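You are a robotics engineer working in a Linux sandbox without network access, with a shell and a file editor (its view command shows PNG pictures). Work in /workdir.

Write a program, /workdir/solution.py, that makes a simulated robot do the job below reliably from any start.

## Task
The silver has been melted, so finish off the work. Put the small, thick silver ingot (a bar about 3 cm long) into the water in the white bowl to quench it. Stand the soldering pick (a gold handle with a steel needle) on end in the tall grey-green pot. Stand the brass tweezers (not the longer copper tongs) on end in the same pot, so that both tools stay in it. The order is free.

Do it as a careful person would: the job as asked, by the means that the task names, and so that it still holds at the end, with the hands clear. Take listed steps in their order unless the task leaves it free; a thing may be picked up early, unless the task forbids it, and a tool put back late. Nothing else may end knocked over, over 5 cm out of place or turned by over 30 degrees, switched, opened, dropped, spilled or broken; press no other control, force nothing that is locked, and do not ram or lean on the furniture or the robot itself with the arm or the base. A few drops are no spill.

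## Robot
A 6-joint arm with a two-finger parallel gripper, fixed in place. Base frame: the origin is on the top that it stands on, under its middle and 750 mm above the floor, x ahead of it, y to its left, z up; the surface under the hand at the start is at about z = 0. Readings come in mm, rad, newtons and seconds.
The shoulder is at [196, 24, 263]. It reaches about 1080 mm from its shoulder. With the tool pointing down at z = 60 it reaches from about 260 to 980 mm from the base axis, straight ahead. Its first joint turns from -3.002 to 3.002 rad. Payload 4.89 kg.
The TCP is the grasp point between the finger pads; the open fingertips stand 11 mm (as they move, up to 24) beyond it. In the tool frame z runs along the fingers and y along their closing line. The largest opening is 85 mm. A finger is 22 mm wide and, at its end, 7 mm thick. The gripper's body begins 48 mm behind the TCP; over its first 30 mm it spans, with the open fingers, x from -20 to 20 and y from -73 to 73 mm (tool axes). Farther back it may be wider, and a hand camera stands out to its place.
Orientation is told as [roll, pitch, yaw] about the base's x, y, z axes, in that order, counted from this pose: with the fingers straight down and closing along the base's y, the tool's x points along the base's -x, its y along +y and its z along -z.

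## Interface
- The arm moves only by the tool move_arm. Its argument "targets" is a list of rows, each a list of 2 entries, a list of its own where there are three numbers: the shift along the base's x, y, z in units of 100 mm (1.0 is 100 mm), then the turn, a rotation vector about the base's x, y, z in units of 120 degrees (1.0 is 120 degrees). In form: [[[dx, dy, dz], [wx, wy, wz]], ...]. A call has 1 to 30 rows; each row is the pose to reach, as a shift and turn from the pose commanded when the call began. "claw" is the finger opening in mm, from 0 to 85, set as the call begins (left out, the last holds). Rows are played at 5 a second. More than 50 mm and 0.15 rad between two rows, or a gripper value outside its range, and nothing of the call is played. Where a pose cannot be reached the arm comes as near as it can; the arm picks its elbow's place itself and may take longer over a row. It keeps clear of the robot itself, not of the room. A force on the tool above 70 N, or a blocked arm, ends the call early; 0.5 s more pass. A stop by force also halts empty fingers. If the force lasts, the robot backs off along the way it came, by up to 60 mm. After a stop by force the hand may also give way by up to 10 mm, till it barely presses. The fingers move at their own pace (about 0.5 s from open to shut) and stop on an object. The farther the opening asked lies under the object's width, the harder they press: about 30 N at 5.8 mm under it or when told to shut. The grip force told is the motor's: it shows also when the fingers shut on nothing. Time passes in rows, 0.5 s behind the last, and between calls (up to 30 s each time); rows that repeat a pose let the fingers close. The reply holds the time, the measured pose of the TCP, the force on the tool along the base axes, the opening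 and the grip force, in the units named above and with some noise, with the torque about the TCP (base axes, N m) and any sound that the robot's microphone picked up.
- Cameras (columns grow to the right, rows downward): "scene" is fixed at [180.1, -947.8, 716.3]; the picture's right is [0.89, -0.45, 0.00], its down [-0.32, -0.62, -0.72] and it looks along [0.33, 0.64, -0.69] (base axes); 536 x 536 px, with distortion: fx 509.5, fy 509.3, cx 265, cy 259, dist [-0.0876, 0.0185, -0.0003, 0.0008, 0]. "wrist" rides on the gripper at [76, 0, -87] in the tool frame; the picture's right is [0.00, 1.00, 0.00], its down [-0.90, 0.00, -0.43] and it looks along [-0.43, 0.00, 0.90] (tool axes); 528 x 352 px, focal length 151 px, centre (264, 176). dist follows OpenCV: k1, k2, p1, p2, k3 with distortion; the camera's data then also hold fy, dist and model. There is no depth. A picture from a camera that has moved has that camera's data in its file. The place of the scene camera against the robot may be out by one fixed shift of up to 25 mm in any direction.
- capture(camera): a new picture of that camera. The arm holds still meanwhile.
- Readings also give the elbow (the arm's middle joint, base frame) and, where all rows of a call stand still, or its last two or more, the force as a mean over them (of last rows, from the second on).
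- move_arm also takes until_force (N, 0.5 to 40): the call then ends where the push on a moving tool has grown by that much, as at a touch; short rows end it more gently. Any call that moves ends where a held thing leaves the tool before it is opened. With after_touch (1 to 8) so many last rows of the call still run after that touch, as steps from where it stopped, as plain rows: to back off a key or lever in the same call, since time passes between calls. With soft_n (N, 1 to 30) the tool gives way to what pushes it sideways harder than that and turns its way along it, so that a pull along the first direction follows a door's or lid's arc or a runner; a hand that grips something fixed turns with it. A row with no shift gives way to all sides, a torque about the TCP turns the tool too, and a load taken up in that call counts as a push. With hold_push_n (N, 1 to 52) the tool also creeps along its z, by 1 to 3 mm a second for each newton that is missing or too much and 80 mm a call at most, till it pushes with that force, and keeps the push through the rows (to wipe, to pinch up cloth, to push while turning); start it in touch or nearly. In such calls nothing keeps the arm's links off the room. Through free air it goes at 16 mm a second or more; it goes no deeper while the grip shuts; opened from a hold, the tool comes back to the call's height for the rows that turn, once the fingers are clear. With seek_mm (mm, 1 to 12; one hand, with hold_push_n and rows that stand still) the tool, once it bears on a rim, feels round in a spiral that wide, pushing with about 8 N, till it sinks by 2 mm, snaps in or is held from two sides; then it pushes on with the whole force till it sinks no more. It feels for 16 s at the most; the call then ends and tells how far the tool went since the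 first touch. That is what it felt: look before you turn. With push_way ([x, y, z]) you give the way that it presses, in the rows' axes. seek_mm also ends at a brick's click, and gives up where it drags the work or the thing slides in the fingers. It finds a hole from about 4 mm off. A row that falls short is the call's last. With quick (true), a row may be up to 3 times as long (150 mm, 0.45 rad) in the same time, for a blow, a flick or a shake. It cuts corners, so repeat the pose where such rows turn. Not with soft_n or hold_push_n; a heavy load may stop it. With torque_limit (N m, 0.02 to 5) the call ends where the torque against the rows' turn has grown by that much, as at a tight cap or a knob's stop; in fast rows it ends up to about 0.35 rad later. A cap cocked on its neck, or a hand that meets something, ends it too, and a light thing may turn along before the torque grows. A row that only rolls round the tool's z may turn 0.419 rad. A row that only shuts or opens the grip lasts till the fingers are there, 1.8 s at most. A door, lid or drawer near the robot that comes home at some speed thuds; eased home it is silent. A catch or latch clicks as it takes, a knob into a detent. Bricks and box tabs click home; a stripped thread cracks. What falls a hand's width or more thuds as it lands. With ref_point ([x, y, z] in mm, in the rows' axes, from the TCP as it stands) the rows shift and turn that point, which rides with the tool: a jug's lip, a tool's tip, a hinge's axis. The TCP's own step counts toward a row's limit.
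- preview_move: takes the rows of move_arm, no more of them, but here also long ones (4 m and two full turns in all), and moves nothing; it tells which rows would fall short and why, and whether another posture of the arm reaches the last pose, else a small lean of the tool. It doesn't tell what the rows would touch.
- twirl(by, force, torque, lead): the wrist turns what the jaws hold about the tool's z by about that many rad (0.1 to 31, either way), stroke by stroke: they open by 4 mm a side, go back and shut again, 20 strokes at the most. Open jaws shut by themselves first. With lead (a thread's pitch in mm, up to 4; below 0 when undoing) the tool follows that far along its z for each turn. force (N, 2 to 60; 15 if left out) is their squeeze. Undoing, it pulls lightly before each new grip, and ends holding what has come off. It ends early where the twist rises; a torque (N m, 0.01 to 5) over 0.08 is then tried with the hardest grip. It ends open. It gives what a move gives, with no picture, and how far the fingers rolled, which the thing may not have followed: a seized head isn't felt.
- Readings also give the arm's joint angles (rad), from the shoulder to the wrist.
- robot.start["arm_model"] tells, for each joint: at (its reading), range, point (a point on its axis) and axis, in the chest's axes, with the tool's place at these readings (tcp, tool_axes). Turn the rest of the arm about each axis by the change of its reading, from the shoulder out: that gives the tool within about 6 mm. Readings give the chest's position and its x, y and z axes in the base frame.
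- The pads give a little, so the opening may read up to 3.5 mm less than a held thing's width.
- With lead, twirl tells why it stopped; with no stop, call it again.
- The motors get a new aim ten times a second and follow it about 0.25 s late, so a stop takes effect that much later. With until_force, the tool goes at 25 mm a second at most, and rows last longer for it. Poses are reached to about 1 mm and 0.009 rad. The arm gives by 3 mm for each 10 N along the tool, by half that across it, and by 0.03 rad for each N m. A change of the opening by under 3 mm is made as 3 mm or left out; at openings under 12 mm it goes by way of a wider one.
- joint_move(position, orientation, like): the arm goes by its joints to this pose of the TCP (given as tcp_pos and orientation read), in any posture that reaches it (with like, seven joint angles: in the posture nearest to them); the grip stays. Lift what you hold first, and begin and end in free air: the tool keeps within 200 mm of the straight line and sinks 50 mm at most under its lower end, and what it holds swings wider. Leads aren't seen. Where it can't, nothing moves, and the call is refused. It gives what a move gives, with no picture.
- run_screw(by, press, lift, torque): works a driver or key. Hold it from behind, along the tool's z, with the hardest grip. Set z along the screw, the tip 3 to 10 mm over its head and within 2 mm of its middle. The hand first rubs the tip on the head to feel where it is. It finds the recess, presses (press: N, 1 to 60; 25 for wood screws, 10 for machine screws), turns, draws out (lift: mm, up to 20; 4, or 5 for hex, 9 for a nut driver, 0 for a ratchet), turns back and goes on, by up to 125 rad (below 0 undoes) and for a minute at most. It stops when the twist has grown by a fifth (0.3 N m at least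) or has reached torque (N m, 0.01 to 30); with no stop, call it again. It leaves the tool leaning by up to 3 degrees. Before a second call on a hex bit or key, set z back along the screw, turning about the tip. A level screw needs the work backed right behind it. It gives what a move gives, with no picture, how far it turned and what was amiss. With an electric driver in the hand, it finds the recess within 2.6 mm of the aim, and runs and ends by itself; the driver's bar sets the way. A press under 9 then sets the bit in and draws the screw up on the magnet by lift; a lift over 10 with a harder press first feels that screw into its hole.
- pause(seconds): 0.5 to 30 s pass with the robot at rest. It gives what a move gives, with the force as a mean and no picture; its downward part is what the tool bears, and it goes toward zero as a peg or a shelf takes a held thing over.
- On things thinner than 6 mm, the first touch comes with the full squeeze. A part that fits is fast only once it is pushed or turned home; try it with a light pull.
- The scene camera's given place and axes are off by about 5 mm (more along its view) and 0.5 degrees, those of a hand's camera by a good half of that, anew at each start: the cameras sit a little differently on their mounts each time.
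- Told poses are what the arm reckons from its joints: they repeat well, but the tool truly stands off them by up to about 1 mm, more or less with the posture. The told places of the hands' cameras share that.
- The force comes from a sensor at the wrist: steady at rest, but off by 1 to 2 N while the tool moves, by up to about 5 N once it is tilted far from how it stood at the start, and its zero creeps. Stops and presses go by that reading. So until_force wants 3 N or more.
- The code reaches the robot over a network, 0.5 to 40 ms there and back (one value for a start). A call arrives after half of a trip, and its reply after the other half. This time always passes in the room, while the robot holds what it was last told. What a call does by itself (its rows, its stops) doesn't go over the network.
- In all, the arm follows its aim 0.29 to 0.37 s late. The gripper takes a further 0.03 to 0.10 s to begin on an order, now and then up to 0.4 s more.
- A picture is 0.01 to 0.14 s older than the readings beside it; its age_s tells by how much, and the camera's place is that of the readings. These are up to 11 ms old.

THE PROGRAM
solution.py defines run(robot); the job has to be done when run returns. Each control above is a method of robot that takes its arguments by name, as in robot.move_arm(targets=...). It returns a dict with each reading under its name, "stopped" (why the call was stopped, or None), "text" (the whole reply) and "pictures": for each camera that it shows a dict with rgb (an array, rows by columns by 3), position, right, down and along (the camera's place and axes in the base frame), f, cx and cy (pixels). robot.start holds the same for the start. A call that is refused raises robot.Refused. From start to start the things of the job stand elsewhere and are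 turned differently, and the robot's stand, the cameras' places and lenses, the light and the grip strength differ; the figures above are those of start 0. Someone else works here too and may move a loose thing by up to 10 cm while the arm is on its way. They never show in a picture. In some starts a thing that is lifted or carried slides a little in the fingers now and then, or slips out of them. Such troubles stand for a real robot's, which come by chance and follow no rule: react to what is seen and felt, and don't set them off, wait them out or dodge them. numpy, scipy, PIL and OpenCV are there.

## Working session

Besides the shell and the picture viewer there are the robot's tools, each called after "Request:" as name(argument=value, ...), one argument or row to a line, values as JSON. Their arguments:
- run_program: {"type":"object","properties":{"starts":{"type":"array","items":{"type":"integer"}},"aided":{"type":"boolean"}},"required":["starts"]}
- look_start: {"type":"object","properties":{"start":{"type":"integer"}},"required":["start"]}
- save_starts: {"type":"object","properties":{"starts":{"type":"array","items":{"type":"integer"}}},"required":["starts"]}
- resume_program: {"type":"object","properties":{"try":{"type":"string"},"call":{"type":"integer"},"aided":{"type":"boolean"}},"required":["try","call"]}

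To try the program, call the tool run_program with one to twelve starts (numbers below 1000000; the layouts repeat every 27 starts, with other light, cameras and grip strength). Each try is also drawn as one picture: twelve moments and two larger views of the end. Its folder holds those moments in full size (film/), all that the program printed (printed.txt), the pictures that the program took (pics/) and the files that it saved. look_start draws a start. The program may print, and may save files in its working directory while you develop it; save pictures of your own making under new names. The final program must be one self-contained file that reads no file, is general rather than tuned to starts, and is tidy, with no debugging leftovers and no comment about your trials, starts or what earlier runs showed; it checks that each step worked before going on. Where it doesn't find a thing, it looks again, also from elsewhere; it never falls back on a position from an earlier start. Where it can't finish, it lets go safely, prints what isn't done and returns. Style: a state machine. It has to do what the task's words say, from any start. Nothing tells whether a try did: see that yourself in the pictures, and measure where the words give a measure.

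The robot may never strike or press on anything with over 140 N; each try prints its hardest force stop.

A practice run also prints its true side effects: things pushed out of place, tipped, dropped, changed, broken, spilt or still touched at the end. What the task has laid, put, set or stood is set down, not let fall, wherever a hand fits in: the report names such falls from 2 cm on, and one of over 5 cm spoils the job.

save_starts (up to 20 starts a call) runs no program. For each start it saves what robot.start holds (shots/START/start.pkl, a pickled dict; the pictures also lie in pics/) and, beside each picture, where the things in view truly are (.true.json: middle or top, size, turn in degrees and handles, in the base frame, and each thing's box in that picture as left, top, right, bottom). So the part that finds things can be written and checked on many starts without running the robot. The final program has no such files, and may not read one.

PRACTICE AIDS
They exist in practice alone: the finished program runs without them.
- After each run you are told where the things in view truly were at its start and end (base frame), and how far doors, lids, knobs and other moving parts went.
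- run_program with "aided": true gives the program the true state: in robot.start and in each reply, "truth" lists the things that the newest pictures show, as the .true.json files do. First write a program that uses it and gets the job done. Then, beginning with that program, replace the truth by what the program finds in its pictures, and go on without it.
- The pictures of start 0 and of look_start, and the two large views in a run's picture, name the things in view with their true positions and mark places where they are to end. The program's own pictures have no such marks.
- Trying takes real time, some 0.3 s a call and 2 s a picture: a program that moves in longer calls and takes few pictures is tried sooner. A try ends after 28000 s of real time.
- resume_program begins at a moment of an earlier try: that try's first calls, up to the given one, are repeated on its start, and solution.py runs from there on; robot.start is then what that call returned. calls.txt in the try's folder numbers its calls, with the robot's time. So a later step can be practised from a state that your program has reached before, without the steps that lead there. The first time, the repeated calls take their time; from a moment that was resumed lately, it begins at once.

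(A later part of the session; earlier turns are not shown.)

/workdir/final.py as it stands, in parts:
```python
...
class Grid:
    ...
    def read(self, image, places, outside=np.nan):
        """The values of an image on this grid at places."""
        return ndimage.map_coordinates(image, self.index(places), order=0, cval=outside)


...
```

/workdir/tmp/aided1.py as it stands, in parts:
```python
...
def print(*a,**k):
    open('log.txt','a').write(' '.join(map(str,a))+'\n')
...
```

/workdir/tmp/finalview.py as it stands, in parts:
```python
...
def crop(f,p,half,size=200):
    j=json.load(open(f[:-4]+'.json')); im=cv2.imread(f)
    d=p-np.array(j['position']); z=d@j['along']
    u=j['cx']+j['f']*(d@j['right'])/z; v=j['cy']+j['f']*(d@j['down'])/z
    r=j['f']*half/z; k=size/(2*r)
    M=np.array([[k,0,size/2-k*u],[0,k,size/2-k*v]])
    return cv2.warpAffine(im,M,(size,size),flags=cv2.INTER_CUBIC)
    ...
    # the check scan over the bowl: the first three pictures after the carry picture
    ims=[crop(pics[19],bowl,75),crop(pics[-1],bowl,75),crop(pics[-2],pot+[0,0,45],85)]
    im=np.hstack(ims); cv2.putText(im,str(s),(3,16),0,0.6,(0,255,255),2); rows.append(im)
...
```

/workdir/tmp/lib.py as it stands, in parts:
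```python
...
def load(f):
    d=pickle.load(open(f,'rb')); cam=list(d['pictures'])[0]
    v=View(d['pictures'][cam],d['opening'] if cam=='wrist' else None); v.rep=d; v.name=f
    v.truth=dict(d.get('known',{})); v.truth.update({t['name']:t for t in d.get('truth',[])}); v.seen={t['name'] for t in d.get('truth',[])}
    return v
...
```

Request:
run_program(
  starts=[224,225,226,227,228,229,230,231,232,233,234,235],
)

```text
start 224: the program ran to its end; ended at 258 s after 194 calls; force stops 0; side effects: none; picture: runs/029_start224/film.png
truly, at the start (base frame, mm): silver ingot middle [480.0, -640.0, 26.0], turned 0.0 degrees; quench bowl middle [632.0, -636.0, 23.0], turned -150.0 degrees; soldering pick middle [323.0, -516.0, 4.0], turned 133.0 degrees; brush pot middle [316.0, -380.0, 43.0], turned -27.0 degrees; brass tweezers middle [279.0, -510.0, 5.0], turned 136.0 degrees; steel stake middle [-85.0, -612.0, 55.0], turned 0.0 degrees; clear pot middle [-43.0, -618.0, 39.0], turned 0.0 degrees; soldering block middle [44.0, -542.0, 36.0], turned 21.0 degrees
truly, at the end (base frame, mm): quench bowl middle [632.0, -636.0, 23.0], turned -150.0 degrees; soldering pick middle [335.0, -387.0, 83.0], turned 7.0 degrees; brush pot middle [316.0, -380.0, 43.0], turned -27.0 degrees; brass tweezers middle [324.0, -378.0, 63.0], turned 179.0 degrees; third hand swivel middle [229.0, -340.0, 68.0], turned to 0.0 degrees (shut -80.0, open 80.0); third hand arm middle [199.0, -360.0, 69.0], turned to 0.0 degrees (shut -25.0, open 50.0); lilac case lid middle [403.0, -222.0, 72.0], turned to -0.0 degrees (shut 0.0, open 105.0); third hand jaw middle [161.0, -370.0, 76.0], turned to -0.0 degrees (shut 0.0, open 10.0); steel heat shield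 middle [255.0, -239.0, 35.0], turned 0.0 degrees; third hand stand middle [228.0, -340.0, 31.0], turned 0.0 degrees; torch igniter button middle [575.0, -365.0, 147.0], slid to -0.0 (shut 0.0, open 5.0); lilac case middle [403.0, -222.0, 34.0], turned 0.0 degrees; silver star plate middle [324.0, -464.0, 0.0], turned 0.0 degrees; silver star plate middle [356.0, -486.0, 0.0], turned 0.0 degrees; silver star plate middle [385.0, -480.0, 0.0], turned 0.0 degrees; torch gas knob middle [600.0, -365.0, 125.0], turned to 0.0 degrees (shut 0.0, open 120.0)
truly, parts that move: torch igniter button slides from 0 (shut) to 5 (open) mm: -0 at the start, -0 to -0 on the way, -0 at the end; torch gas knob turns from 0 (shut) to 120 (open) degrees: 0 at the start, 0 to 0 on the way, 0 at the end; lilac case lid turns from 0 (shut) to 105 (open) degrees: -0 at the start, -0 to -0 on the way, -0 at the end; third hand swivel turns from -80 (shut) to 80 (open) degrees: 0 at the start, 0 to 0 on the way, 0 at the end; third hand arm turns from -25 (shut) to 50 (open) degrees: 0 at the start, 0 to 0 on the way, 0 at the end; third hand jaw turns from 0 (shut) to 10 (open) degrees: -0 at the start, -0 to -0 on the way, -0 at the end; brass tweezers arm turns from 0 (shut) to 4 (open) degrees: -0 at the start, -0 to 0.7 on the way, -0 at the end; fourth silver bezel strip bend turns from 0 (shut) to 80 (open) degrees: 0 at the start, 0 to 0 on the way, 0 at the end

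start 225: the program ran to its end; ended at 251 s after 187 calls; force stops 0; side effects: none; picture: runs/029_start225/film.png
truly, at the start (base frame, mm): silver ingot middle [480.0, -640.0, 26.0], turned 0.0 degrees; quench bowl middle [624.0, -640.0, 23.0], turned 161.0 degrees; soldering pick middle [323.0, -516.0, 4.0], turned 133.0 degrees; brush pot middle [419.0, -433.0, 43.0], turned -176.0 degrees; brass tweezers middle [279.0, -510.0, 5.0], turned 136.0 degrees; torch igniter button middle [575.0, -365.0, 147.0], slid to -0.0 (shut 0.0, open 5.0); lilac case lid middle [403.0, -222.0, 72.0], turned to -0.0 degrees (shut 0.0, open 105.0); torch gas knob middle [600.0, -365.0, 125.0], turned to 0.0 degrees (shut 0.0, open 120.0); lilac case middle [403.0, -222.0, 34.0], turned 0.0 degrees; butane blowtorch middle [559.0, -365.0, 72.0], turned 0.0 degrees; butane can middle [700.0, -180.0, 83.0], turned 0.0 degrees; steel heat shield middle [255.0, -239.0, 35.0], turned 0.0 degrees; third hand swivel middle [229.0, -340.0, 68.0], turned to 0.0 degrees (shut -80.0, open 80.0); third hand arm middle [199.0, -360.0, 69.0], turned to 0.0 degrees (shut -25.0, open 50.0); wide silver ring middle [680.0, -390.0, 10.0], turned 0.0 degrees
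truly, at the end (base frame, mm): quench bowl middle [624.0, -640.0, 23.0], turned 161.0 degrees; soldering pick middle [427.0, -451.0, 82.0], turned -35.0 degrees; brush pot middle [419.0, -433.0, 43.0], turned -176.0 degrees; brass tweezers middle [425.0, -437.0, 63.0], turned 137.0 degrees; torch igniter button middle [575.0, -365.0, 147.0], slid to -0.0 (shut 0.0, open 5.0); brass tweezers arm middle [421.0, -439.0, 60.0], turned to -0.0 degrees (shut 0.0, open 4.0); butane blowtorch middle [559.0, -365.0, 72.0], turned 0.0 degrees; lilac case lid middle [403.0, -222.0, 72.0], turned to -0.0 degrees (shut 0.0, open 105.0); silver star plate middle [385.0, -480.0, 0.0], turned 0.0 degrees; silver star plate middle [356.0, -486.0, 0.0], turned 0.0 degrees; silver star plate middle [324.0, -464.0, 0.0], turned 0.0 degrees; third hand swivel middle [229.0, -340.0, 68.0], turned to 0.0 degrees (shut -80.0, open 80.0); lilac case middle [403.0, -222.0, 34.0], turned 0.0 degrees; third hand arm middle [199.0, -360.0, 69.0], turned to 0.0 degrees (shut -25.0, open 50.0); fourth silver bezel strip bend middle [359.0, -592.0, 2.0], turned to 0.0 degrees (shut 0.0, open 80.0); third silver bezel strip bend middle [346.0, -598.0, 1.0], turned to 0.0 degrees (shut 0.0, open 80.0)
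truly, parts that move: torch igniter button slides from 0 (shut) to 5 (open) mm: -0 at the start, -0 to -0 on the way, -0 at the end; lilac case lid turns from 0 (shut) to 105 (open) degrees: -0 at the start, -0 to -0 on the way, -0 at the end; torch gas knob turns from 0 (shut) to 120 (open) degrees: 0 at the start, 0 to 0 on the way, 0 at the end; third hand swivel turns from -80 (shut) to 80 (open) degrees: 0 at the start, 0 to 0 on the way, 0 at the end; third hand arm turns from -25 (shut) to 50 (open) degrees: 0 at the start, 0 to 0 on the way, 0 at the end; fourth silver bezel strip bend turns from 0 (shut) to 80 (open) degrees: 0 at the start, 0 to 0 on the way, 0 at the end; third silver bezel strip bend turns from 0 (shut) to 80 (open) degrees: 0 at the start, 0 to 0 on the way, 0 at the end; brass tweezers arm turns from 0 (shut) to 4 (open) degrees: -0 at the start, -0 to 2 on the way, -0 at the end

start 226: the program ran to its end; ended at 252 s after 184 calls; force stops 0; side effects: none; picture: runs/029_start226/film.png
truly, at the start (base frame, mm): silver ingot middle [430.0, -640.0, 26.0], turned 0.0 degrees; quench bowl middle [570.0, -624.0, 23.0], turned 163.0 degrees; soldering pick middle [273.0, -516.0, 4.0], turned 133.0 degrees; brush pot middle [390.0, -395.0, 43.0], turned -141.0 degrees; brass tweezers middle [229.0, -510.0, 5.0], turned 136.0 degrees; torch igniter button middle [525.0, -365.0, 147.0], slid to -0.0 (shut 0.0, open 5.0); torch gas knob middle [550.0, -365.0, 125.0], turned to 0.0 degrees (shut 0.0, open 120.0); silver star plate middle [306.0, -486.0, 0.0], turned 0.0 degrees; silver star plate middle [335.0, -480.0, 0.0], turned 0.0 degrees; third hand swivel middle [179.0, -340.0, 68.0], turned to 0.0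 degrees (shut -80.0, open 80.0); fourth silver bezel strip bend middle [309.0, -592.0, 2.0], turned to 0.0 degrees (shut 0.0, open 80.0); brass tweezers arm middle [223.0, -511.0, 5.0], turned to -0.0 degrees (shut 0.0, open 4.0); third hand arm middle [149.0, -360.0, 69.0], turned to 0.0 degrees (shut -25.0, open 50.0); silver star plate middle [274.0, -464.0, 0.0], turned 0.0 degrees; second silver bezel strip bend middle [280.0, -605.0, 0.0], turned to 0.0 degrees (shut 0.0, open 80.0); first silver bezel strip bend middle [264.0, -614.0, 0.0], turned to 0.0 degrees (shut 0.0, open 80.0)
truly, at the end (base frame, mm): quench bowl middle [570.0, -624.0, 23.0], turned 163.0 degrees; soldering pick middle [410.0, -400.0, 84.0], turned -53.0 degrees; brush pot middle [390.0, -395.0, 43.0], turned -141.0 degrees; brass tweezers middle [396.0, -399.0, 64.0], turned 148.0 degrees; torch igniter button middle [525.0, -365.0, 147.0], slid to -0.0 (shut 0.0, open 5.0); torch gas knob middle [550.0, -365.0, 125.0], turned to 0.0 degrees (shut 0.0, open 120.0); brass tweezers arm middle [393.0, -402.0, 60.0], turned to -0.0 degrees (shut 0.0, open 4.0); butane blowtorch middle [509.0, -365.0, 72.0], turned 0.0 degrees; lilac case lid middle [353.0, -222.0, 72.0], turned to -0.0 degrees (shut 0.0, open 105.0); silver star plate middle [335.0, -480.0, 0.0], turned 0.0 degrees; silver star plate middle [306.0, -486.0, 0.0], turned 0.0 degrees; lilac case middle [353.0, -222.0, 34.0], turned 0.0 degrees; silver star plate middle [274.0, -464.0, 0.0], turned 0.0 degrees; third hand swivel middle [179.0, -340.0, 68.0], turned to 0.0 degrees (shut -80.0, open 80.0); wide silver ring middle [630.0, -390.0, 10.0], turned 0.0 degrees; narrow silver ring middle [630.0, -435.0, 7.0], turned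 0.0 degrees
truly, parts that move: torch igniter button slides from 0 (shut) to 5 (open) mm: -0 at the start, -0 to -0 on the way, -0 at the end; torch gas knob turns from 0 (shut) to 120 (open) degrees: 0 at the start, 0 to 0 on the way, 0 at the end; third hand swivel turns from -80 (shut) to 80 (open) degrees: 0 at the start, 0 to 0 on the way, 0 at the end; fourth silver bezel strip bend turns from 0 (shut) to 80 (open) degrees: 0 at the start, 0 to 0 on the way, 0 at the end; brass tweezers arm turns from 0 (shut) to 4 (open) degrees: -0 at the start, -0 to -0 on the way, -0 at the end; third hand arm turns from -25 (shut) to 50 (open) degrees: 0 at the start, 0 to 0 on the way, 0 at the end; second silver bezel strip bend turns from 0 (shut) to 80 (open) degrees: 0 at the start, 0 to 0 on the way, 0 at the end; first silver bezel strip bend turns from 0 (shut) to 80 (open) degrees: 0 at the start, 0 to 0 on the way, 0 at the end

start 227: the program ran to its end; ended at 239 s after 185 calls; force stops 0; side effects: none; picture: runs/029_start227/film.png
truly, at the start (base frame, mm): silver ingot middle [480.0, -640.0, 26.0], turned 0.0 degrees; quench bowl middle [613.0, -613.0, 23.0], turned -28.0 degrees; soldering pick middle [323.0, -516.0, 4.0], turned 133.0 degrees; brush pot middle [460.0, -445.0, 43.0], turned -99.0 degrees; brass tweezers middle [279.0, -510.0, 5.0], turned 136.0 degrees; soldering block middle [44.0, -542.0, 36.0], turned 21.0 degrees; third hand jaw middle [161.0, -370.0, 76.0], turned to -0.0 degrees (shut 0.0, open 10.0); third hand arm middle [199.0, -360.0, 69.0], turned to 0.0 degrees (shut -25.0, open 50.0); long silver offcut middle [269.0, -570.0, 0.0], turned 0.0 degrees; soldering board middle [35.0, -499.0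, 22.0], turned 0.0 degrees; brass tweezers arm middle [273.0, -511.0, 5.0], turned to -0.0 degrees (shut 0.0, open 4.0); third hand swivel middle [229.0, -340.0, 68.0], turned to 0.0 degrees (shut -80.0, open 80.0); clear pot middle [-43.0, -618.0, 39.0], turned 0.0 degrees; wire rack middle [23.0, -507.0, 7.0], turned 0.0 degrees; steel stake middle [-85.0, -612.0, 55.0], turned 0.0 degrees; silver star plate middle [324.0, -464.0, 0.0], turned 0.0 degrees
truly, at the end (base frame, mm): quench bowl middle [613.0, -613.0, 23.0], turned -28.0 degrees; soldering pick middle [471.0, -462.0, 84.0], turned -35.0 degrees; brush pot middle [460.0, -445.0, 43.0], turned -99.0 degrees; brass tweezers middle [467.0, -448.0, 63.0], turned 138.0 degrees; torch igniter button middle [575.0, -365.0, 147.0], slid to -0.0 (shut 0.0, open 5.0); torch gas knob middle [600.0, -365.0, 125.0], turned to 0.0 degrees (shut 0.0, open 120.0); brass tweezers arm middle [463.0, -450.0, 60.0], turned to -0.0 degrees (shut 0.0, open 4.0); butane blowtorch middle [559.0, -365.0, 72.0], turned 0.0 degrees; silver star plate middle [385.0, -480.0, 0.0], turned 0.0 degrees; lilac case lid middle [403.0, -222.0, 72.0], turned to -0.0 degrees (shut 0.0, open 105.0); silver star plate middle [356.0, -486.0, 0.0], turned 0.0 degrees; silver star plate middle [324.0, -464.0, 0.0], turned 0.0 degrees; wide silver ring middle [680.0, -390.0, 10.0], turned 0.0 degrees; narrow silver ring middle [680.0, -435.0, 7.0], turned 0.0 degrees; lilac case middle [403.0, -222.0, 34.0], turned 0.0 degrees; charcoal block middle [480.0, -639.0, 10.0], turned 0.0 degrees
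truly, parts that move: third hand jaw turns from 0 (shut) to 10 (open) degrees: -0 at the start, -0 to -0 on the way, -0 at the end; third hand arm turns from -25 (shut) to 50 (open) degrees: 0 at the start, 0 to 0 on the way, 0 at the end; brass tweezers arm turns from 0 (shut) to 4 (open) degrees: -0 at the start, -0 to -0 on the way, -0 at the end; third hand swivel turns from -80 (shut) to 80 (open) degrees: 0 at the start, 0 to 0 on the way, 0 at the end; torch igniter button slides from 0 (shut) to 5 (open) mm: -0 at the start, -0 to -0 on the way, -0 at the end; torch gas knob turns from 0 (shut) to 120 (open) degrees: 0 at the start, 0 to 0 on the way, 0 at the end; lilac case lid turns from 0 (shut) to 105 (open) degrees: -0 at the start, -0 to -0 on the way, -0 at the end; first long silver wire bend turns from 0 (shut) to 80 (open) degrees: -0 at the start, -0 to -0 on the way, -0 at the end

start 228: the program ran to its end; ended at 249 s after 184 calls; force stops 0; side effects: none; picture: runs/029_start228/film.png
truly, at the start (base frame, mm): silver ingot middle [480.0, -640.0, 26.0], turned 0.0 degrees; quench bowl middle [654.0, -634.0, 23.0], turned -83.0 degrees; soldering pick middle [323.0, -516.0, 4.0], turned 133.0 degrees; brush pot middle [489.0, -479.0, 43.0], turned 27.0 degrees; brass tweezers middle [279.0, -510.0, 5.0], turned 136.0 degrees; lilac case lid middle [403.0, -222.0, 72.0], turned to -0.0 degrees (shut 0.0, open 105.0); butane can middle [700.0, -180.0, 83.0], turned 0.0 degrees; torch igniter button middle [575.0, -365.0, 147.0], slid to -0.0 (shut 0.0, open 5.0); lilac case middle [403.0, -222.0, 34.0], turned 0.0 degrees; torch gas knob middle [600.0, -365.0, 125.0], turned to 0.0 degrees (shut 0.0, open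 120.0)
truly, at the end (base frame, mm): quench bowl middle [654.0, -634.0, 23.0], turned -83.0 degrees; soldering pick middle [501.0, -495.0, 83.0], turned -30.0 degrees; brush pot middle [489.0, -479.0, 43.0], turned 27.0 degrees; brass tweezers middle [497.0, -481.0, 63.0], turned 143.0 degrees; torch igniter button middle [575.0, -365.0, 147.0], slid to -0.0 (shut 0.0, open 5.0); torch gas knob middle [600.0, -365.0, 125.0], turned to 0.0 degrees (shut 0.0, open 120.0); brass tweezers arm middle [493.0, -483.0, 60.0], turned to -0.0 degrees (shut 0.0, open 4.0); butane blowtorch middle [559.0, -365.0, 72.0], turned 0.0 degrees; silver star plate middle [385.0, -480.0, 0.0], turned 0.0 degrees; narrow silver ring middle [680.0, -435.0, 7.0], turned 0.0 degrees; wide silver ring middle [680.0, -390.0, 10.0], turned 0.0 degrees; silver star plate middle [356.0, -486.0, 0.0], turned 0.0 degrees; charcoal block middle [480.0, -640.0, 10.0], turned 0.0 degrees; blackened silver ring middle [712.0, -440.0, 8.0], turned 0.0 degrees; lilac case lid middle [403.0, -222.0, 72.0], turned to -0.0 degrees (shut 0.0, open 105.0); silver star plate middle [324.0, -464.0, 0.0], turned 0.0 degrees
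truly, parts that move: lilac case lid turns from 0 (shut) to 105 (open) degrees: -0 at the start, -0 to -0 on the way, -0 at the end; torch igniter button slides from 0 (shut) to 5 (open) mm: -0 at the start, -0 to -0 on the way, -0 at the end; torch gas knob turns from 0 (shut) to 120 (open) degrees: 0 at the start, 0 to 0 on the way, 0 at the end; fourth silver bezel strip bend turns from 0 (shut) to 80 (open) degrees: 0 at the start, 0 to 0 on the way, 0 at the end; third silver bezel strip bend turns from 0 (shut) to 80 (open) degrees: 0 at the start, 0 to 0 on the way, 0 at the end; second silver bezel strip bend turns from 0 (shut) to 80 (open) degrees: 0 at the start, 0 to 0 on the way, 0 at the end; brass tweezers arm turns from 0 (shut) to 4 (open) degrees: -0 at the start, -0 to -0 on the way, -0 at the end; third hand swivel turns from -80 (shut) to 80 (open) degrees: 0 at the start, 0 to 0 on the way, 0 at the end

start 229: the program ran to its end; ended at 252 s after 195 calls; force stops 0; side effects: none; picture: runs/029_start229/film.png
truly, at the start (base frame, mm): silver ingot middle [530.0, -640.0, 26.0], turned 0.0 degrees; quench bowl middle [666.0, -653.0, 23.0], turned 171.0 degrees; soldering pick middle [373.0, -516.0, 4.0], turned 133.0 degrees; brush pot middle [554.0, -457.0, 43.0], turned 62.0 degrees; brass tweezers middle [329.0, -510.0, 5.0], turned 136.0 degrees; torch igniter button middle [625.0, -365.0, 147.0], slid to -0.0 (shut 0.0, open 5.0); butane can middle [750.0, -180.0, 83.0], turned 0.0 degrees; torch gas knob middle [650.0, -365.0, 125.0], turned to 0.0 degrees (shut 0.0, open 120.0); lilac case lid middle [453.0, -222.0, 72.0], turned to -0.0 degrees (shut 0.0, open 105.0); butane blowtorch middle [609.0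, -365.0, 72.0], turned 0.0 degrees; lilac case middle [453.0, -222.0, 34.0], turned 0.0 degrees; ring cone middle [850.0, -200.0, 39.0], turned 0.0 degrees
truly, at the end (base frame, mm): quench bowl middle [666.0, -653.0, 23.0], turned 171.0 degrees; soldering pick middle [564.0, -473.0, 82.0], turned -27.0 degrees; brush pot middle [554.0, -457.0, 43.0], turned 62.0 degrees; brass tweezers middle [562.0, -459.0, 63.0], turned 140.0 degrees; torch igniter button middle [625.0, -365.0, 147.0], slid to -0.0 (shut 0.0, open 5.0); torch gas knob middle [650.0, -365.0, 125.0], turned to 0.0 degrees (shut 0.0, open 120.0); butane blowtorch middle [609.0, -365.0, 72.0], turned 0.0 degrees; narrow silver ring middle [730.0, -435.0, 7.0], turned 0.0 degrees; wide silver ring middle [730.0, -390.0, 10.0], turned 0.0 degrees; silver star plate middle [435.0, -480.0, 0.0], turned 0.0 degrees; blackened silver ring middle [762.0, -440.0, 8.0], turned 0.0 degrees; lilac case lid middle [453.0, -222.0, 72.0], turned to -0.0 degrees (shut 0.0, open 105.0); silver star plate middle [406.0, -486.0, 0.0], turned 0.0 degrees; felt tray middle [780.0, -410.0, 6.0], turned 0.0 degrees; charcoal block middle [530.0, -640.0, 10.0], turned 0.0 degrees; silver star plate middle [374.0, -464.0, 0.0], turned 0.0 degrees
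truly, parts that move: torch igniter button slides from 0 (shut) to 5 (open) mm: -0 at the start, -0 to -0 on the way, -0 at the end; torch gas knob turns from 0 (shut) to 120 (open) degrees: 0 at the start, 0 to 0 on the way, 0 at the end; lilac case lid turns from 0 (shut) to 105 (open) degrees: -0 at the start, -0 to -0 on the way, -0 at the end; third hand swivel turns from -80 (shut) to 80 (open) degrees: 0 at the start, 0 to 0 on the way, 0 at the end; third hand arm turns from -25 (shut) to 50 (open) degrees: 0 at the start, 0 to 0 on the way, 0 at the end; brass tweezers arm turns from 0 (shut) to 4 (open) degrees: -0 at the start, -0 to -0 on the way, -0 at the end; third hand jaw turns from 0 (shut) to 10 (open) degrees: -0 at the start, -0 to -0 on the way, -0 at the end; fourth silver bezel strip bend turns from 0 (shut) to 80 (open) degrees: 0 at the start, 0 to 0 on the way, 0 at the end

start 230: the program ran to its end; ended at 281 s after 214 calls; force stops 0; side effects: none; picture: runs/029_start230/film.png
truly, at the start (base frame, mm): silver ingot middle [530.0, -640.0, 26.0], turned 0.0 degrees; quench bowl middle [566.0, -520.0, 23.0], turned -31.0 degrees; soldering pick middle [373.0, -516.0, 4.0], turned 133.0 degrees; brush pot middle [374.0, -407.0, 43.0], turned 93.0 degrees; brass tweezers middle [329.0, -510.0, 5.0], turned 136.0 degrees; torch igniter button middle [625.0, -365.0, 147.0], slid to -0.0 (shut 0.0, open 5.0); torch gas knob middle [650.0, -365.0, 125.0], turned to 0.0 degrees (shut 0.0, open 120.0); butane blowtorch middle [609.0, -365.0, 72.0], turned 0.0 degrees; lilac case lid middle [453.0, -222.0, 72.0], turned to -0.0 degrees (shut 0.0, open 105.0); butane can middle [750.0, -180.0, 83.0], turned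 0.0 degrees; lilac case middle [453.0, -222.0, 34.0], turned 0.0 degrees; wide silver ring middle [730.0, -390.0, 10.0], turned 0.0 degrees; narrow silver ring middle [730.0, -435.0, 7.0], turned 0.0 degrees; steel heat shield middle [305.0, -239.0, 35.0], turned 0.0 degrees; third hand swivel middle [279.0, -340.0, 68.0], turned to 0.0 degrees (shut -80.0, open 80.0)
truly, at the end (base frame, mm): quench bowl middle [566.0, -520.0, 23.0], turned -31.0 degrees; soldering pick middle [389.0, -418.0, 80.0], turned -14.0 degrees; brush pot middle [374.0, -407.0, 43.0], turned 93.0 degrees; brass tweezers middle [382.0, -407.0, 63.0], turned 161.0 degrees; brass tweezers arm middle [379.0, -410.0, 60.0], turned to -0.0 degrees (shut 0.0, open 4.0); third hand swivel middle [279.0, -340.0, 68.0], turned to 0.0 degrees (shut -80.0, open 80.0); third hand arm middle [249.0, -360.0, 69.0], turned to 0.0 degrees (shut -25.0, open 50.0); lilac case lid middle [453.0, -222.0, 72.0], turned to -0.0 degrees (shut 0.0, open 105.0); torch igniter button middle [625.0, -365.0, 147.0], slid to -0.0 (shut 0.0, open 5.0); third hand jaw middle [211.0, -370.0, 76.0], turned to -0.0 degrees (shut 0.0, open 10.0); silver star plate middle [374.0, -464.0, 0.0], turned 0.0 degrees; third hand stand middle [278.0, -340.0, 31.0], turned 0.0 degrees; silver star plate middle [435.0, -480.0, 0.0], turned 0.0 degrees; silver star plate middle [406.0, -486.0, 0.0], turned 0.0 degrees; steel heat shield middle [305.0, -239.0, 35.0], turned 0.0 degrees; torch gas knob middle [650.0, -365.0, 125.0], turned to 0.0 degrees (shut 0.0, open 120.0)
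truly, parts that move: torch igniter button slides from 0 (shut) to 5 (open) mm: -0 at the start, -0 to -0 on the way, -0 at the end; torch gas knob turns from 0 (shut) to 120 (open) degrees: 0 at the start, 0 to 0 on the way, 0 at the end; lilac case lid turns from 0 (shut) to 105 (open) degrees: -0 at the start, -0 to -0 on the way, -0 at the end; third hand swivel turns from -80 (shut) to 80 (open) degrees: 0 at the start, 0 to 0 on the way, 0 at the end; fourth silver bezel strip bend turns from 0 (shut) to 80 (open) degrees: 0 at the start, 0 to 0 on the way, 0 at the end; third hand arm turns from -25 (shut) to 50 (open) degrees: 0 at the start, 0 to 0 on the way, 0 at the end; third silver bezel strip bend turns from 0 (shut) to 80 (open) degrees: 0 at the start, 0 to 0 on the way, 0 at the end; brass tweezers arm turns from 0 (shut) to 4 (open) degrees: -0 at the start, -0 to 2.1 on the way, -0 at the end

start 231: the program ran to its end; ended at 243 s after 187 calls; force stops 0; side effects: none; picture: runs/029_start231/film.png
truly, at the start (base frame, mm): silver ingot middle [430.0, -640.0, 26.0], turned 0.0 degrees; quench bowl middle [605.0, -583.0, 23.0], turned -46.0 degrees; soldering pick middle [273.0, -516.0, 4.0], turned 133.0 degrees; brush pot middle [332.0, -389.0, 43.0], turned 110.0 degrees; brass tweezers middle [229.0, -510.0, 5.0], turned 136.0 degrees; third hand jaw middle [111.0, -370.0, 76.0], turned to -0.0 degrees (shut 0.0, open 10.0); third hand arm middle [149.0, -360.0, 69.0], turned to 0.0 degrees (shut -25.0, open 50.0); third hand swivel middle [179.0, -340.0, 68.0], turned to 0.0 degrees (shut -80.0, open 80.0); brass tweezers arm middle [223.0, -511.0, 5.0], turned to -0.0 degrees (shut 0.0, open 4.0);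 silver star plate middle [274.0, -464.0, 0.0], turned 0.0 degrees; third hand stand middle [178.0, -340.0, 31.0], turned 0.0 degrees; silver star plate middle [306.0, -486.0, 0.0], turned 0.0 degrees; soldering block middle [-6.0, -542.0, 36.0], turned 21.0 degrees; silver star plate middle [335.0, -480.0, 0.0], turned 0.0 degrees; soldering board middle [-15.0, -499.0, 22.0], turned 0.0 degrees; torch igniter button middle [525.0, -365.0, 147.0], slid to -0.0 (shut 0.0, open 5.0)
truly, at the end (base frame, mm): quench bowl middle [605.0, -583.0, 23.0], turned -46.0 degrees; soldering pick middle [349.0, -401.0, 84.0], turned -4.0 degrees; brush pot middle [332.0, -389.0, 43.0], turned 110.0 degrees; brass tweezers middle [346.0, -391.0, 68.0], turned 168.0 degrees; torch igniter button middle [525.0, -365.0, 147.0], slid to -0.0 (shut 0.0, open 5.0); lilac case lid middle [353.0, -222.0, 72.0], turned to -0.0 degrees (shut 0.0, open 105.0); torch gas knob middle [550.0, -365.0, 125.0], turned to 0.0 degrees (shut 0.0, open 120.0); third hand swivel middle [179.0, -340.0, 68.0], turned to 0.0 degrees (shut -80.0, open 80.0); butane blowtorch middle [509.0, -365.0, 72.0], turned 0.0 degrees; lilac case middle [353.0, -222.0, 34.0], turned 0.0 degrees; third hand arm middle [149.0, -360.0, 69.0], turned to 0.0 degrees (shut -25.0, open 50.0); silver star plate middle [335.0, -480.0, 0.0], turned 0.0 degrees; steel heat shield middle [205.0, -239.0, 35.0], turned 0.0 degrees; silver star plate middle [274.0, -464.0, 0.0], turned 0.0 degrees; silver star plate middle [306.0, -486.0, 0.0], turned 0.0 degrees; third hand stand middle [178.0, -340.0, 31.0], turned 0.0 degrees
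truly, parts that move: third hand jaw turns from 0 (shut) to 10 (open) degrees: -0 at the start, -0 to -0 on the way, -0 at the end; third hand arm turns from -25 (shut) to 50 (open) degrees: 0 at the start, 0 to 0 on the way, 0 at the end; third hand swivel turns from -80 (shut) to 80 (open) degrees: 0 at the start, 0 to 0 on the way, 0 at the end; brass tweezers arm turns from 0 (shut) to 4 (open) degrees: -0 at the start, -0 to 3 on the way, -0 at the end; torch igniter button slides from 0 (shut) to 5 (open) mm: -0 at the start, -0 to -0 on the way, -0 at the end; torch gas knob turns from 0 (shut) to 120 (open) degrees: 0 at the start, 0 to 0 on the way, 0 at the end; lilac case lid turns from 0 (shut) to 105 (open) degrees: -0 at the start, -0 to -0 on the way, -0 at the end; first silver bezel strip bend turns from 0 (shut) to 80 (open) degrees: 0 at the start, 0 to 0 on the way, 0 at the end

start 232: the program ran to its end; ended at 255 s after 189 calls; force stops 0; side effects: none; picture: runs/029_start232/film.png
truly, at the start (base frame, mm): silver ingot middle [480.0, -640.0, 26.0], turned 0.0 degrees; quench bowl middle [560.0, -538.0, 23.0], turned 11.0 degrees; soldering pick middle [323.0, -516.0, 4.0], turned 133.0 degrees; brush pot middle [421.0, -560.0, 43.0], turned 13.0 degrees; brass tweezers middle [279.0, -510.0, 5.0], turned 136.0 degrees; third hand jaw middle [161.0, -370.0, 76.0], turned to -0.0 degrees (shut 0.0, open 10.0); third hand arm middle [199.0, -360.0, 69.0], turned to 0.0 degrees (shut -25.0, open 50.0); third hand swivel middle [229.0, -340.0, 68.0], turned to 0.0 degrees (shut -80.0, open 80.0); soldering block middle [44.0, -542.0, 36.0], turned 21.0 degrees; soldering board middle [34.0, -499.0, 22.0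], turned 0.0 degrees; third hand stand middle [228.0, -340.0, 31.0], turned 0.0 degrees; brass tweezers arm middle [273.0, -511.0, 5.0], turned to -0.0 degrees (shut 0.0, open 4.0); wire rack middle [23.0, -507.0, 7.0], turned 0.0 degrees; short silver offcut middle [272.0, -556.0, 0.0], turned 0.0 degrees; long silver offcut middle [269.0, -570.0, 0.0], turned 0.0 degrees; silver star plate middle [324.0, -464.0, 0.0], turned 0.0 degrees
truly, at the end (base frame, mm): quench bowl middle [560.0, -538.0, 23.0], turned 11.0 degrees; soldering pick middle [437.0, -573.0, 84.0], turned -17.0 degrees; brush pot middle [421.0, -560.0, 43.0], turned 13.0 degrees; brass tweezers middle [429.0, -561.0, 64.0], turned 155.0 degrees; brass tweezers arm middle [426.0, -564.0, 60.0], turned to -0.0 degrees (shut 0.0, open 4.0); torch igniter button middle [575.0, -365.0, 147.0], slid to -0.0 (shut 0.0, open 5.0); torch gas knob middle [600.0, -365.0, 125.0], turned to 0.0 degrees (shut 0.0, open 120.0); thin silver offcut middle [414.0, -503.0, 0.0], turned 0.0 degrees; silver star plate middle [385.0, -480.0, 0.0], turned 0.0 degrees; charcoal block middle [480.0, -640.0, 10.0], turned 0.0 degrees; silver star plate middle [356.0, -486.0, 0.0], turned 0.0 degrees; butane blowtorch middle [559.0, -365.0, 72.0], turned 0.0 degrees; silver star plate middle [324.0, -464.0, 0.0], turned 0.0 degrees; first silver bezel strip bend middle [314.0, -614.0, 0.0], turned to 0.0 degrees (shut 0.0, open 80.0); silver bezel strip middle [296.0, -622.0, 1.0], turned 0.0 degrees; short silver offcut middle [272.0, -556.0, 0.0], turned 0.0 degrees
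truly, parts that move: third hand jaw turns from 0 (shut) to 10 (open) degrees: -0 at the start, -0 to -0 on the way, -0 at the end; third hand arm turns from -25 (shut) to 50 (open) degrees: 0 at the start, 0 to 0 on the way, 0 at the end; third hand swivel turns from -80 (shut) to 80 (open) degrees: 0 at the start, 0 to 0 on the way, 0 at the end; brass tweezers arm turns from 0 (shut) to 4 (open) degrees: -0 at the start, -0 to 3.6 on the way, -0 at the end; torch igniter button slides from 0 (shut) to 5 (open) mm: -0 at the start, -0 to -0 on the way, -0 at the end; torch gas knob turns from 0 (shut) to 120 (open) degrees: 0 at the start, 0 to 0 on the way, 0 at the end; lilac case lid turns from 0 (shut) to 105 (open) degrees: -0 at the start, -0 to -0 on the way, -0 at the end; first silver bezel strip bend turns from 0 (shut) to 80 (open) degrees: 0 at the start, 0 to 0 on the way, 0 at the end

start 233: the program ran to its end; ended at 248 s after 186 calls; force stops 0; side effects: none; picture: runs/029_start233/film.png
truly, at the start (base frame, mm): silver ingot middle [430.0, -640.0, 26.0], turned 0.0 degrees; quench bowl middle [556.0, -580.0, 23.0], turned -58.0 degrees; soldering pick middle [273.0, -516.0, 4.0], turned 133.0 degrees; brush pot middle [325.0, -388.0, 43.0], turned -20.0 degrees; brass tweezers middle [229.0, -510.0, 5.0], turned 136.0 degrees; steel stake middle [-135.0, -612.0, 55.0], turned 0.0 degrees; clear pot middle [-93.0, -618.0, 39.0], turned 0.0 degrees; soldering block middle [-6.0, -542.0, 36.0], turned 21.0 degrees; copper tongs middle [-289.0, -555.0, 6.0], turned 90.0 degrees
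truly, at the end (base frame, mm): quench bowl middle [556.0, -580.0, 23.0], turned -58.0 degrees; soldering pick middle [344.0, -395.0, 83.0], turned -6.0 degrees; brush pot middle [325.0, -388.0, 43.0], turned -20.0 degrees; brass tweezers middle [333.0, -385.0, 64.0], turned 170.0 degrees; brass tweezers arm middle [330.0, -389.0, 60.0], turned to -0.0 degrees (shut 0.0, open 4.0); torch igniter button middle [525.0, -365.0, 147.0], slid to -0.0 (shut 0.0, open 5.0); lilac case lid middle [353.0, -222.0, 72.0], turned to -0.0 degrees (shut 0.0, open 105.0); torch gas knob middle [550.0, -365.0, 125.0], turned to 0.0 degrees (shut 0.0, open 120.0); third hand swivel middle [179.0, -340.0, 68.0], turned to 0.0 degrees (shut -80.0, open 80.0); butane blowtorch middle [509.0, -365.0, 72.0], turned 0.0 degrees; lilac case middle [353.0, -222.0, 34.0], turned 0.0 degrees; third hand arm middle [149.0, -360.0, 69.0], turned to 0.0 degrees (shut -25.0, open 50.0); silver star plate middle [335.0, -480.0, 0.0], turned 0.0 degrees; silver star plate middle [306.0, -486.0, 0.0], turned 0.0 degrees; steel heat shield middle [205.0, -239.0, 35.0], turned 0.0 degrees; third hand stand middle [178.0, -340.0, 31.0], turned 0.0 degrees
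truly, parts that move: torch igniter button slides from 0 (shut) to 5 (open) mm: -0 at the start, -0 to -0 on the way, -0 at the end; torch gas knob turns from 0 (shut) to 120 (open) degrees: 0 at the start, 0 to 0 on the way, 0 at the end; lilac case lid turns from 0 (shut) to 105 (open) degrees: -0 at the start, -0 to -0 on the way, -0 at the end; third hand swivel turns from -80 (shut) to 80 (open) degrees: 0 at the start, 0 to 0 on the way, 0 at the end; first silver bezel strip bend turns from 0 (shut) to 80 (open) degrees: 0 at the start, 0 to 0 on the way, 0 at the end; brass tweezers arm turns from 0 (shut) to 4 (open) degrees: -0 at the start, -0 to 0.2 on the way, -0 at the end; third hand arm turns from -25 (shut) to 50 (open) degrees: 0 at the start, 0 to 0 on the way, 0 at the end; third hand jaw turns from 0 (shut) to 10 (open) degrees: -0 at the start, -0 to -0 on the way, -0 at the end

start 234: the program ran to its end; ended at 251 s after 184 calls; force stops 0; side effects: none; picture: runs/029_start234/film.png
truly, at the start (base frame, mm): silver ingot middle [480.0, -640.0, 26.0], turned 0.0 degrees; quench bowl middle [562.0, -534.0, 23.0], turned 17.0 degrees; soldering pick middle [323.0, -516.0, 4.0], turned 133.0 degrees; brush pot middle [324.0, -352.0, 43.0], turned -94.0 degrees; brass tweezers middle [279.0, -510.0, 5.0], turned 136.0 degrees; butane can middle [700.0, -180.0, 83.0], turned 0.0 degrees; torch igniter button middle [575.0, -365.0, 147.0], slid to -0.0 (shut 0.0, open 5.0); lilac case lid middle [403.0, -222.0, 72.0], turned to -0.0 degrees (shut 0.0, open 105.0); torch gas knob middle [600.0, -365.0, 125.0], turned to 0.0 degrees (shut 0.0, open 120.0); lilac case middle [403.0, -222.0, 34.0], turned 0.0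 degrees; butane blowtorch middle [559.0, -365.0, 72.0], turned 0.0 degrees
truly, at the end (base frame, mm): quench bowl middle [562.0, -534.0, 23.0], turned 17.0 degrees; soldering pick middle [343.0, -358.0, 83.0], turned 8.0 degrees; brush pot middle [324.0, -352.0, 43.0], turned -94.0 degrees; brass tweezers middle [332.0, -349.0, 63.0], turned 179.0 degrees; brass tweezers arm middle [329.0, -354.0, 60.0], turned to -0.0 degrees (shut 0.0, open 4.0); third hand swivel middle [229.0, -340.0, 68.0], turned to 0.0 degrees (shut -80.0, open 80.0); lilac case lid middle [403.0, -222.0, 72.0], turned to -0.0 degrees (shut 0.0, open 105.0); third hand arm middle [199.0, -360.0, 69.0], turned to 0.0 degrees (shut -25.0, open 50.0); steel heat shield middle [255.0, -239.0, 35.0], turned 0.0 degrees; third hand jaw middle [161.0, -370.0, 76.0], turned to -0.0 degrees (shut 0.0, open 10.0); lilac case middle [403.0, -222.0, 34.0], turned 0.0 degrees; third hand stand middle [228.0, -340.0, 31.0], turned 0.0 degrees; torch igniter button middle [575.0, -365.0, 147.0], slid to -0.0 (shut 0.0, open 5.0); silver star plate middle [324.0, -464.0, 0.0], turned 0.0 degrees; silver star plate middle [356.0, -486.0, 0.0], turned 0.0 degrees; silver star plate middle [385.0, -480.0, 0.0], turned 0.0 degrees
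truly, parts that move: torch igniter button slides from 0 (shut) to 5 (open) mm: -0 at the start, -0 to -0 on the way, -0 at the end; lilac case lid turns from 0 (shut) to 105 (open) degrees: -0 at the start, -0 to -0 on the way, -0 at the end; torch gas knob turns from 0 (shut) to 120 (open) degrees: 0 at the start, 0 to 0 on the way, 0 at the end; third hand swivel turns from -80 (shut) to 80 (open) degrees: 0 at the start, 0 to 0 on the way, 0 at the end; fourth silver bezel strip bend turns from 0 (shut) to 80 (open) degrees: 0 at the start, 0 to 0 on the way, 0 at the end; third silver bezel strip bend turns from 0 (shut) to 80 (open) degrees: 0 at the start, 0 to 0 on the way, 0 at the end; brass tweezers arm turns from 0 (shut) to 4 (open) degrees: -0 at the start, -0 to 2.2 on the way, -0 at the end; third hand arm turns from -25 (shut) to 50 (open) degrees: 0 at the start, 0 to 0 on the way, 0 at the end

start 235: the program ran to its end; ended at 260 s after 186 calls; force stops 0; side effects: none; picture: runs/029_start235/film.png
truly, at the start (base frame, mm): silver ingot middle [580.0, -640.0, 26.0], turned 0.0 degrees; quench bowl middle [705.0, -549.0, 23.0], turned 97.0 degrees; soldering pick middle [423.0, -516.0, 4.0], turned 133.0 degrees; brush pot middle [554.0, -363.0, 43.0], turned -91.0 degrees; brass tweezers middle [379.0, -510.0, 5.0], turned 136.0 degrees; lilac case lid middle [503.0, -222.0, 72.0], turned to -0.0 degrees (shut 0.0, open 105.0); torch igniter button middle [675.0, -365.0, 147.0], slid to -0.0 (shut 0.0, open 5.0); third hand swivel middle [329.0, -340.0, 68.0], turned to 0.0 degrees (shut -80.0, open 80.0); steel heat shield middle [355.0, -239.0, 35.0], turned 0.0 degrees; lilac case middle [503.0, -222.0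, 34.0], turned 0.0 degrees; third hand arm middle [299.0, -360.0, 69.0], turned to 0.0 degrees (shut -25.0, open 50.0); third hand jaw middle [261.0, -370.0, 76.0], turned to -0.0 degrees (shut 0.0, open 10.0); third hand stand middle [328.0, -340.0, 31.0], turned 0.0 degrees; butane blowtorch middle [659.0, -365.0, 72.0], turned 0.0 degrees; silver star plate middle [424.0, -464.0, 0.0], turned 0.0 degrees; silver star plate middle [485.0, -480.0, 0.0], turned 0.0 degrees
truly, at the end (base frame, mm): quench bowl middle [705.0, -549.0, 23.0], turned 96.0 degrees; soldering pick middle [574.0, -367.0, 84.0], turned 14.0 degrees; brush pot middle [554.0, -363.0, 43.0], turned -91.0 degrees; brass tweezers middle [561.0, -358.0, 63.0], turned -179.0 degrees; torch igniter button middle [675.0, -365.0, 147.0], slid to -0.0 (shut 0.0, open 5.0); torch gas knob middle [700.0, -365.0, 125.0], turned to 0.0 degrees (shut 0.0, open 120.0); brass tweezers arm middle [560.0, -363.0, 60.0], turned to -0.0 degrees (shut 0.0, open 4.0); lilac case lid middle [503.0, -222.0, 72.0], turned to -0.0 degrees (shut 0.0, open 105.0); butane blowtorch middle [659.0, -365.0, 72.0], turned 0.0 degrees; lilac case middle [503.0, -222.0, 34.0], turned 0.0 degrees; third hand swivel middle [329.0, -340.0, 68.0], turned to 0.0 degrees (shut -80.0, open 80.0); silver star plate middle [485.0, -480.0, 0.0], turned 0.0 degrees; steel heat shield middle [355.0, -239.0, 35.0], turned 0.0 degrees; silver star plate middle [456.0, -486.0, 0.0], turned 0.0 degrees; silver star plate middle [424.0, -464.0, 0.0], turned 0.0 degrees; third hand arm middle [299.0, -360.0, 69.0], turned to 0.0 degrees (shut -25.0, open 50.0)
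truly, parts that move: lilac case lid turns from 0 (shut) to 105 (open) degrees: -0 at the start, -0 to -0 on the way, -0 at the end; torch igniter button slides from 0 (shut) to 5 (open) mm: -0 at the start, -0 to -0 on the way, -0 at the end; third hand swivel turns from -80 (shut) to 80 (open) degrees: 0 at the start, 0 to 0 on the way, 0 at the end; third hand arm turns from -25 (shut) to 50 (open) degrees: 0 at the start, 0 to 0 on the way, 0 at the end; third hand jaw turns from 0 (shut) to 10 (open) degrees: -0 at the start, -0 to -0 on the way, -0 at the end; vice crank turns from 0 (shut) to 3420 (open) degrees: 0 at the start, 0 to 0 on the way, 0 at the end; torch gas knob turns from 0 (shut) to 120 (open) degrees: 0 at the start, 0 to 0 on the way, 0 at the end; fourth silver bezel strip bend turns from 0 (shut) to 80 (open) degrees: 0 at the start, 0 to 0 on the way, 0 at the end
```

Request:
save_starts(
  starts=[224,225,226,227,228,229,230,231,232,233,234,235],
)

```text
shots/224: start.pkl, pics/000_scene.true.json, pics/000_wrist.true.json
shots/225: start.pkl, pics/000_scene.true.json, pics/000_wrist.true.json
shots/226: start.pkl, pics/000_scene.true.json, pics/000_wrist.true.json
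shots/227: start.pkl, pics/000_scene.true.json, pics/000_wrist.true.json
shots/228: start.pkl, pics/000_scene.true.json, pics/000_wrist.true.json
shots/229: start.pkl, pics/000_scene.true.json, pics/000_wrist.true.json
shots/230: start.pkl, pics/000_scene.true.json, pics/000_wrist.true.json
shots/231: start.pkl, pics/000_scene.true.json, pics/000_wrist.true.json
shots/232: start.pkl, pics/000_scene.true.json, pics/000_wrist.true.json
shots/233: start.pkl, pics/000_scene.true.json, pics/000_wrist.true.json
shots/234: start.pkl, pics/000_scene.true.json, pics/000_wrist.true.json
shots/235: start.pkl, pics/000_scene.true.json, pics/000_wrist.true.json
```

```bash
cd /workdir && for d in runs/029_start2*; do echo $d $(tail -1 $d/calls.txt) captures $(grep -c capture $d/calls.txt) previews $(grep -c preview $d/calls.txt) printed: $(cat $d/printed.txt); done; python3 - <<'EOF'
import glob,json
for s in (230,224,229):
  print(s)
  for f in sorted(glob.glob(f'/workdir/runs/029_start{s}/pics/*_wrist.json')):
    j=json.load(open(f)); print(f[-14:-11],[round(x) for x in j['position']],end='; ')
  print()
EOF
```

```text
runs/029_start224 194 258.0 s move_arm captures 44 previews 38 printed:
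runs/029_start225 187 250.7 s move_arm captures 41 previews 41 printed:
runs/029_start226 184 251.9 s move_arm captures 41 previews 39 printed:
runs/029_start227 185 238.6 s move_arm captures 41 previews 39 printed:
runs/029_start228 184 249.5 s move_arm captures 41 previews 38 printed:
runs/029_start229 195 252.2 s move_arm captures 44 previews 41 printed:
runs/029_start230 214 281.3 s move_arm captures 45 previews 43 printed:
runs/029_start231 187 243.2 s move_arm captures 41 previews 40 printed:
runs/029_start232 189 254.5 s move_arm captures 41 previews 42 printed:
runs/029_start233 186 247.6 s move_arm captures 41 previews 39 printed:
runs/029_start234 184 251.3 s move_arm captures 41 previews 36 printed:
runs/029_start235 186 260.0 s move_arm captures 41 previews 40 printed:
230
000 [506, -269, 472]; 006 [491, -501, 361]; 009 [451, -482, 360]; 011 [472, -541, 360]; 016 [336, -422, 361]; 018 [374, -398, 360]; 020 [312, -384, 360]; 025 [346, -596, 361]; 027 [351, -640, 360]; 029 [391, -594, 360]; 035 [563, -517, 286]; 037 [566, -563, 285]; 040 [610, -515, 286]; 047 [531, -640, 285]; 049 [532, -683, 286]; 051 [576, -637, 286]; 059 [453, -636, 165]; 073 [488, -518, 173]; 087 [564, -519, 285]; 090 [564, -474, 285]; 092 [518, -520, 285]; 099 [374, -406, 285]; 101 [372, -359, 285]; 103 [327, -405, 284]; 110 [330, -509, 286]; 112 [330, -466, 285]; 115 [284, -509, 285]; 122 [356, -535, 181]; 136 [268, -346, 244]; 140 [267, -348, 203]; 151 [388, -375, 325]; 153 [410, -336, 325]; 155 [350, -353, 325]; 161 [374, -515, 285]; 163 [396, -476, 285]; 165 [334, -494, 285]; 174 [440, -585, 151]; 197 [396, -552, 285]; 199 [433, -578, 286]; 201 [423, -515, 285]; 208 [386, -550, 181]; 226 [251, -379, 236]; 229 [248, -380, 194]; 240 [382, -371, 326]; 242 [394, -328, 325]; 244 [338, -357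, 325]; 
224
000 [-151, -772, 469]; 007 [391, -480, 360]; 009 [354, -455, 360]; 011 [367, -517, 361]; 016 [247, -382, 360]; 019 [289, -362, 360]; 021 [228, -343, 361]; 026 [237, -555, 361]; 028 [232, -601, 360]; 030 [280, -559, 361]; 036 [423, -510, 286]; 039 [421, -554, 285]; 041 [468, -512, 286]; 048 [630, -633, 286]; 050 [628, -677, 285]; 052 [675, -635, 286]; 059 [479, -638, 285]; 062 [477, -684, 285]; 064 [524, -640, 286]; 072 [402, -642, 167]; 086 [553, -636, 173]; 101 [629, -636, 285]; 103 [604, -597, 285]; 105 [592, -661, 286]; 112 [315, -380, 285]; 115 [290, -342, 286]; 117 [277, -405, 285]; 124 [277, -509, 286]; 126 [249, -471, 285]; 128 [239, -535, 285]; 135 [307, -537, 181]; 149 [196, -377, 244]; 153 [199, -377, 202]; 164 [319, -345, 326]; 166 [318, -301, 324]; 168 [273, -345, 326]; 174 [324, -517, 285]; 176 [324, -471, 285]; 178 [279, -517, 285]; 186 [331, -524, 178]; 204 [193, -415, 212]; 207 [191, -417, 171]; 218 [305, -345, 325]; 220 [295, -301, 324]; 223 [261, -355, 326]; 
229
000 [538, -123, 460]; 006 [516, -473, 360]; 009 [475, -456, 360]; 011 [497, -516, 361]; 016 [357, -404, 361]; 018 [393, -377, 361]; 020 [330, -368, 360]; 025 [377, -577, 360]; 027 [381, -621, 361]; 029 [421, -572, 361]; 035 [528, -540, 286]; 037 [534, -586, 286]; 040 [573, -535, 286]; 047 [662, -651, 286]; 049 [666, -696, 285]; 051 [708, -645, 285]; 058 [528, -640, 286]; 061 [534, -684, 286]; 063 [573, -634, 286]; 070 [451, -643, 168]; 084 [586, -653, 173]; 099 [662, -653, 285]; 101 [621, -635, 286]; 103 [646, -694, 285]; 110 [551, -456, 286]; 112 [509, -442, 285]; 115 [535, -499, 285]; 122 [330, -513, 285]; 124 [288, -496, 285]; 126 [313, -556, 285]; 133 [355, -538, 182]; 147 [466, -374, 246]; 151 [464, -372, 203]; 162 [574, -429, 325]; 164 [604, -398, 325]; 166 [540, -398, 325];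 172 [373, -517, 286]; 174 [403, -484, 285]; 176 [341, -484, 286]; 184 [363, -505, 181]; 204 [442, -395, 236]; 207 [438, -395, 193]; 218 [569, -426, 326]; 220 [592, -389, 326]; 222 [529, -403, 325]; 
```

```bash
cd /workdir && python3 - <<'EOF'
import re
s=open('tmp/finalview.py').read()
s=s.replace("ims=[crop(pics[19],bowl,75)","low=[i for i,f in enumerate(pics) if eye(f)[2]<200 and i>9]; chk=pics[low[1]+1]\n    ims=[crop(chk,bowl,75)")
open('tmp/finalview.py','w').write(s)
EOF
python3 tmp/finalview.py runs/029_start2*; sed -n 150,185p runs/029_start230/calls.txt | tr '\n' ';'; ls runs/029_start230/film
```

```text
150 195.2 s move_arm;151 197.3 s move_arm;152 199.1 s move_arm;153 200.2 s move_arm;154 202.1 s move_arm;155 203.5 s move_arm;156 204.7 s preview_move;157 204.9 s preview_move;158 205.9 s move_arm;159 207.8 s move_arm;160 208.9 s move_arm;161 211.2 s move_arm;162 213.2 s move_arm;163 214.2 s move_arm;164 215.9 s move_arm;165 216.3 s preview_move;166 216.5 s preview_move;167 218.4 s move_arm;168 221.2 s move_arm;169 222.3 s move_arm;170 222.3 s capture;171 223.6 s move_arm;172 223.6 s capture;173 225.1 s move_arm;174 225.1 s capture;175 227.3 s preview_move;176 227.5 s preview_move;177 228.6 s move_arm;178 231.6 s move_arm;179 233.3 s move_arm;180 233.3 s capture;181 234.7 s move_arm;182 236.8 s move_arm;183 238.6 s move_arm;184 239.6 s move_arm;185 241.5 s move_arm;00_0s.png
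01_21s.png
02_48s.png
03_67s.png
04_85s.png
05_104s.png
06_124s.png
07_147s.png
08_174s.png
09_205s.png
10_240s.png
11_281s.png
```

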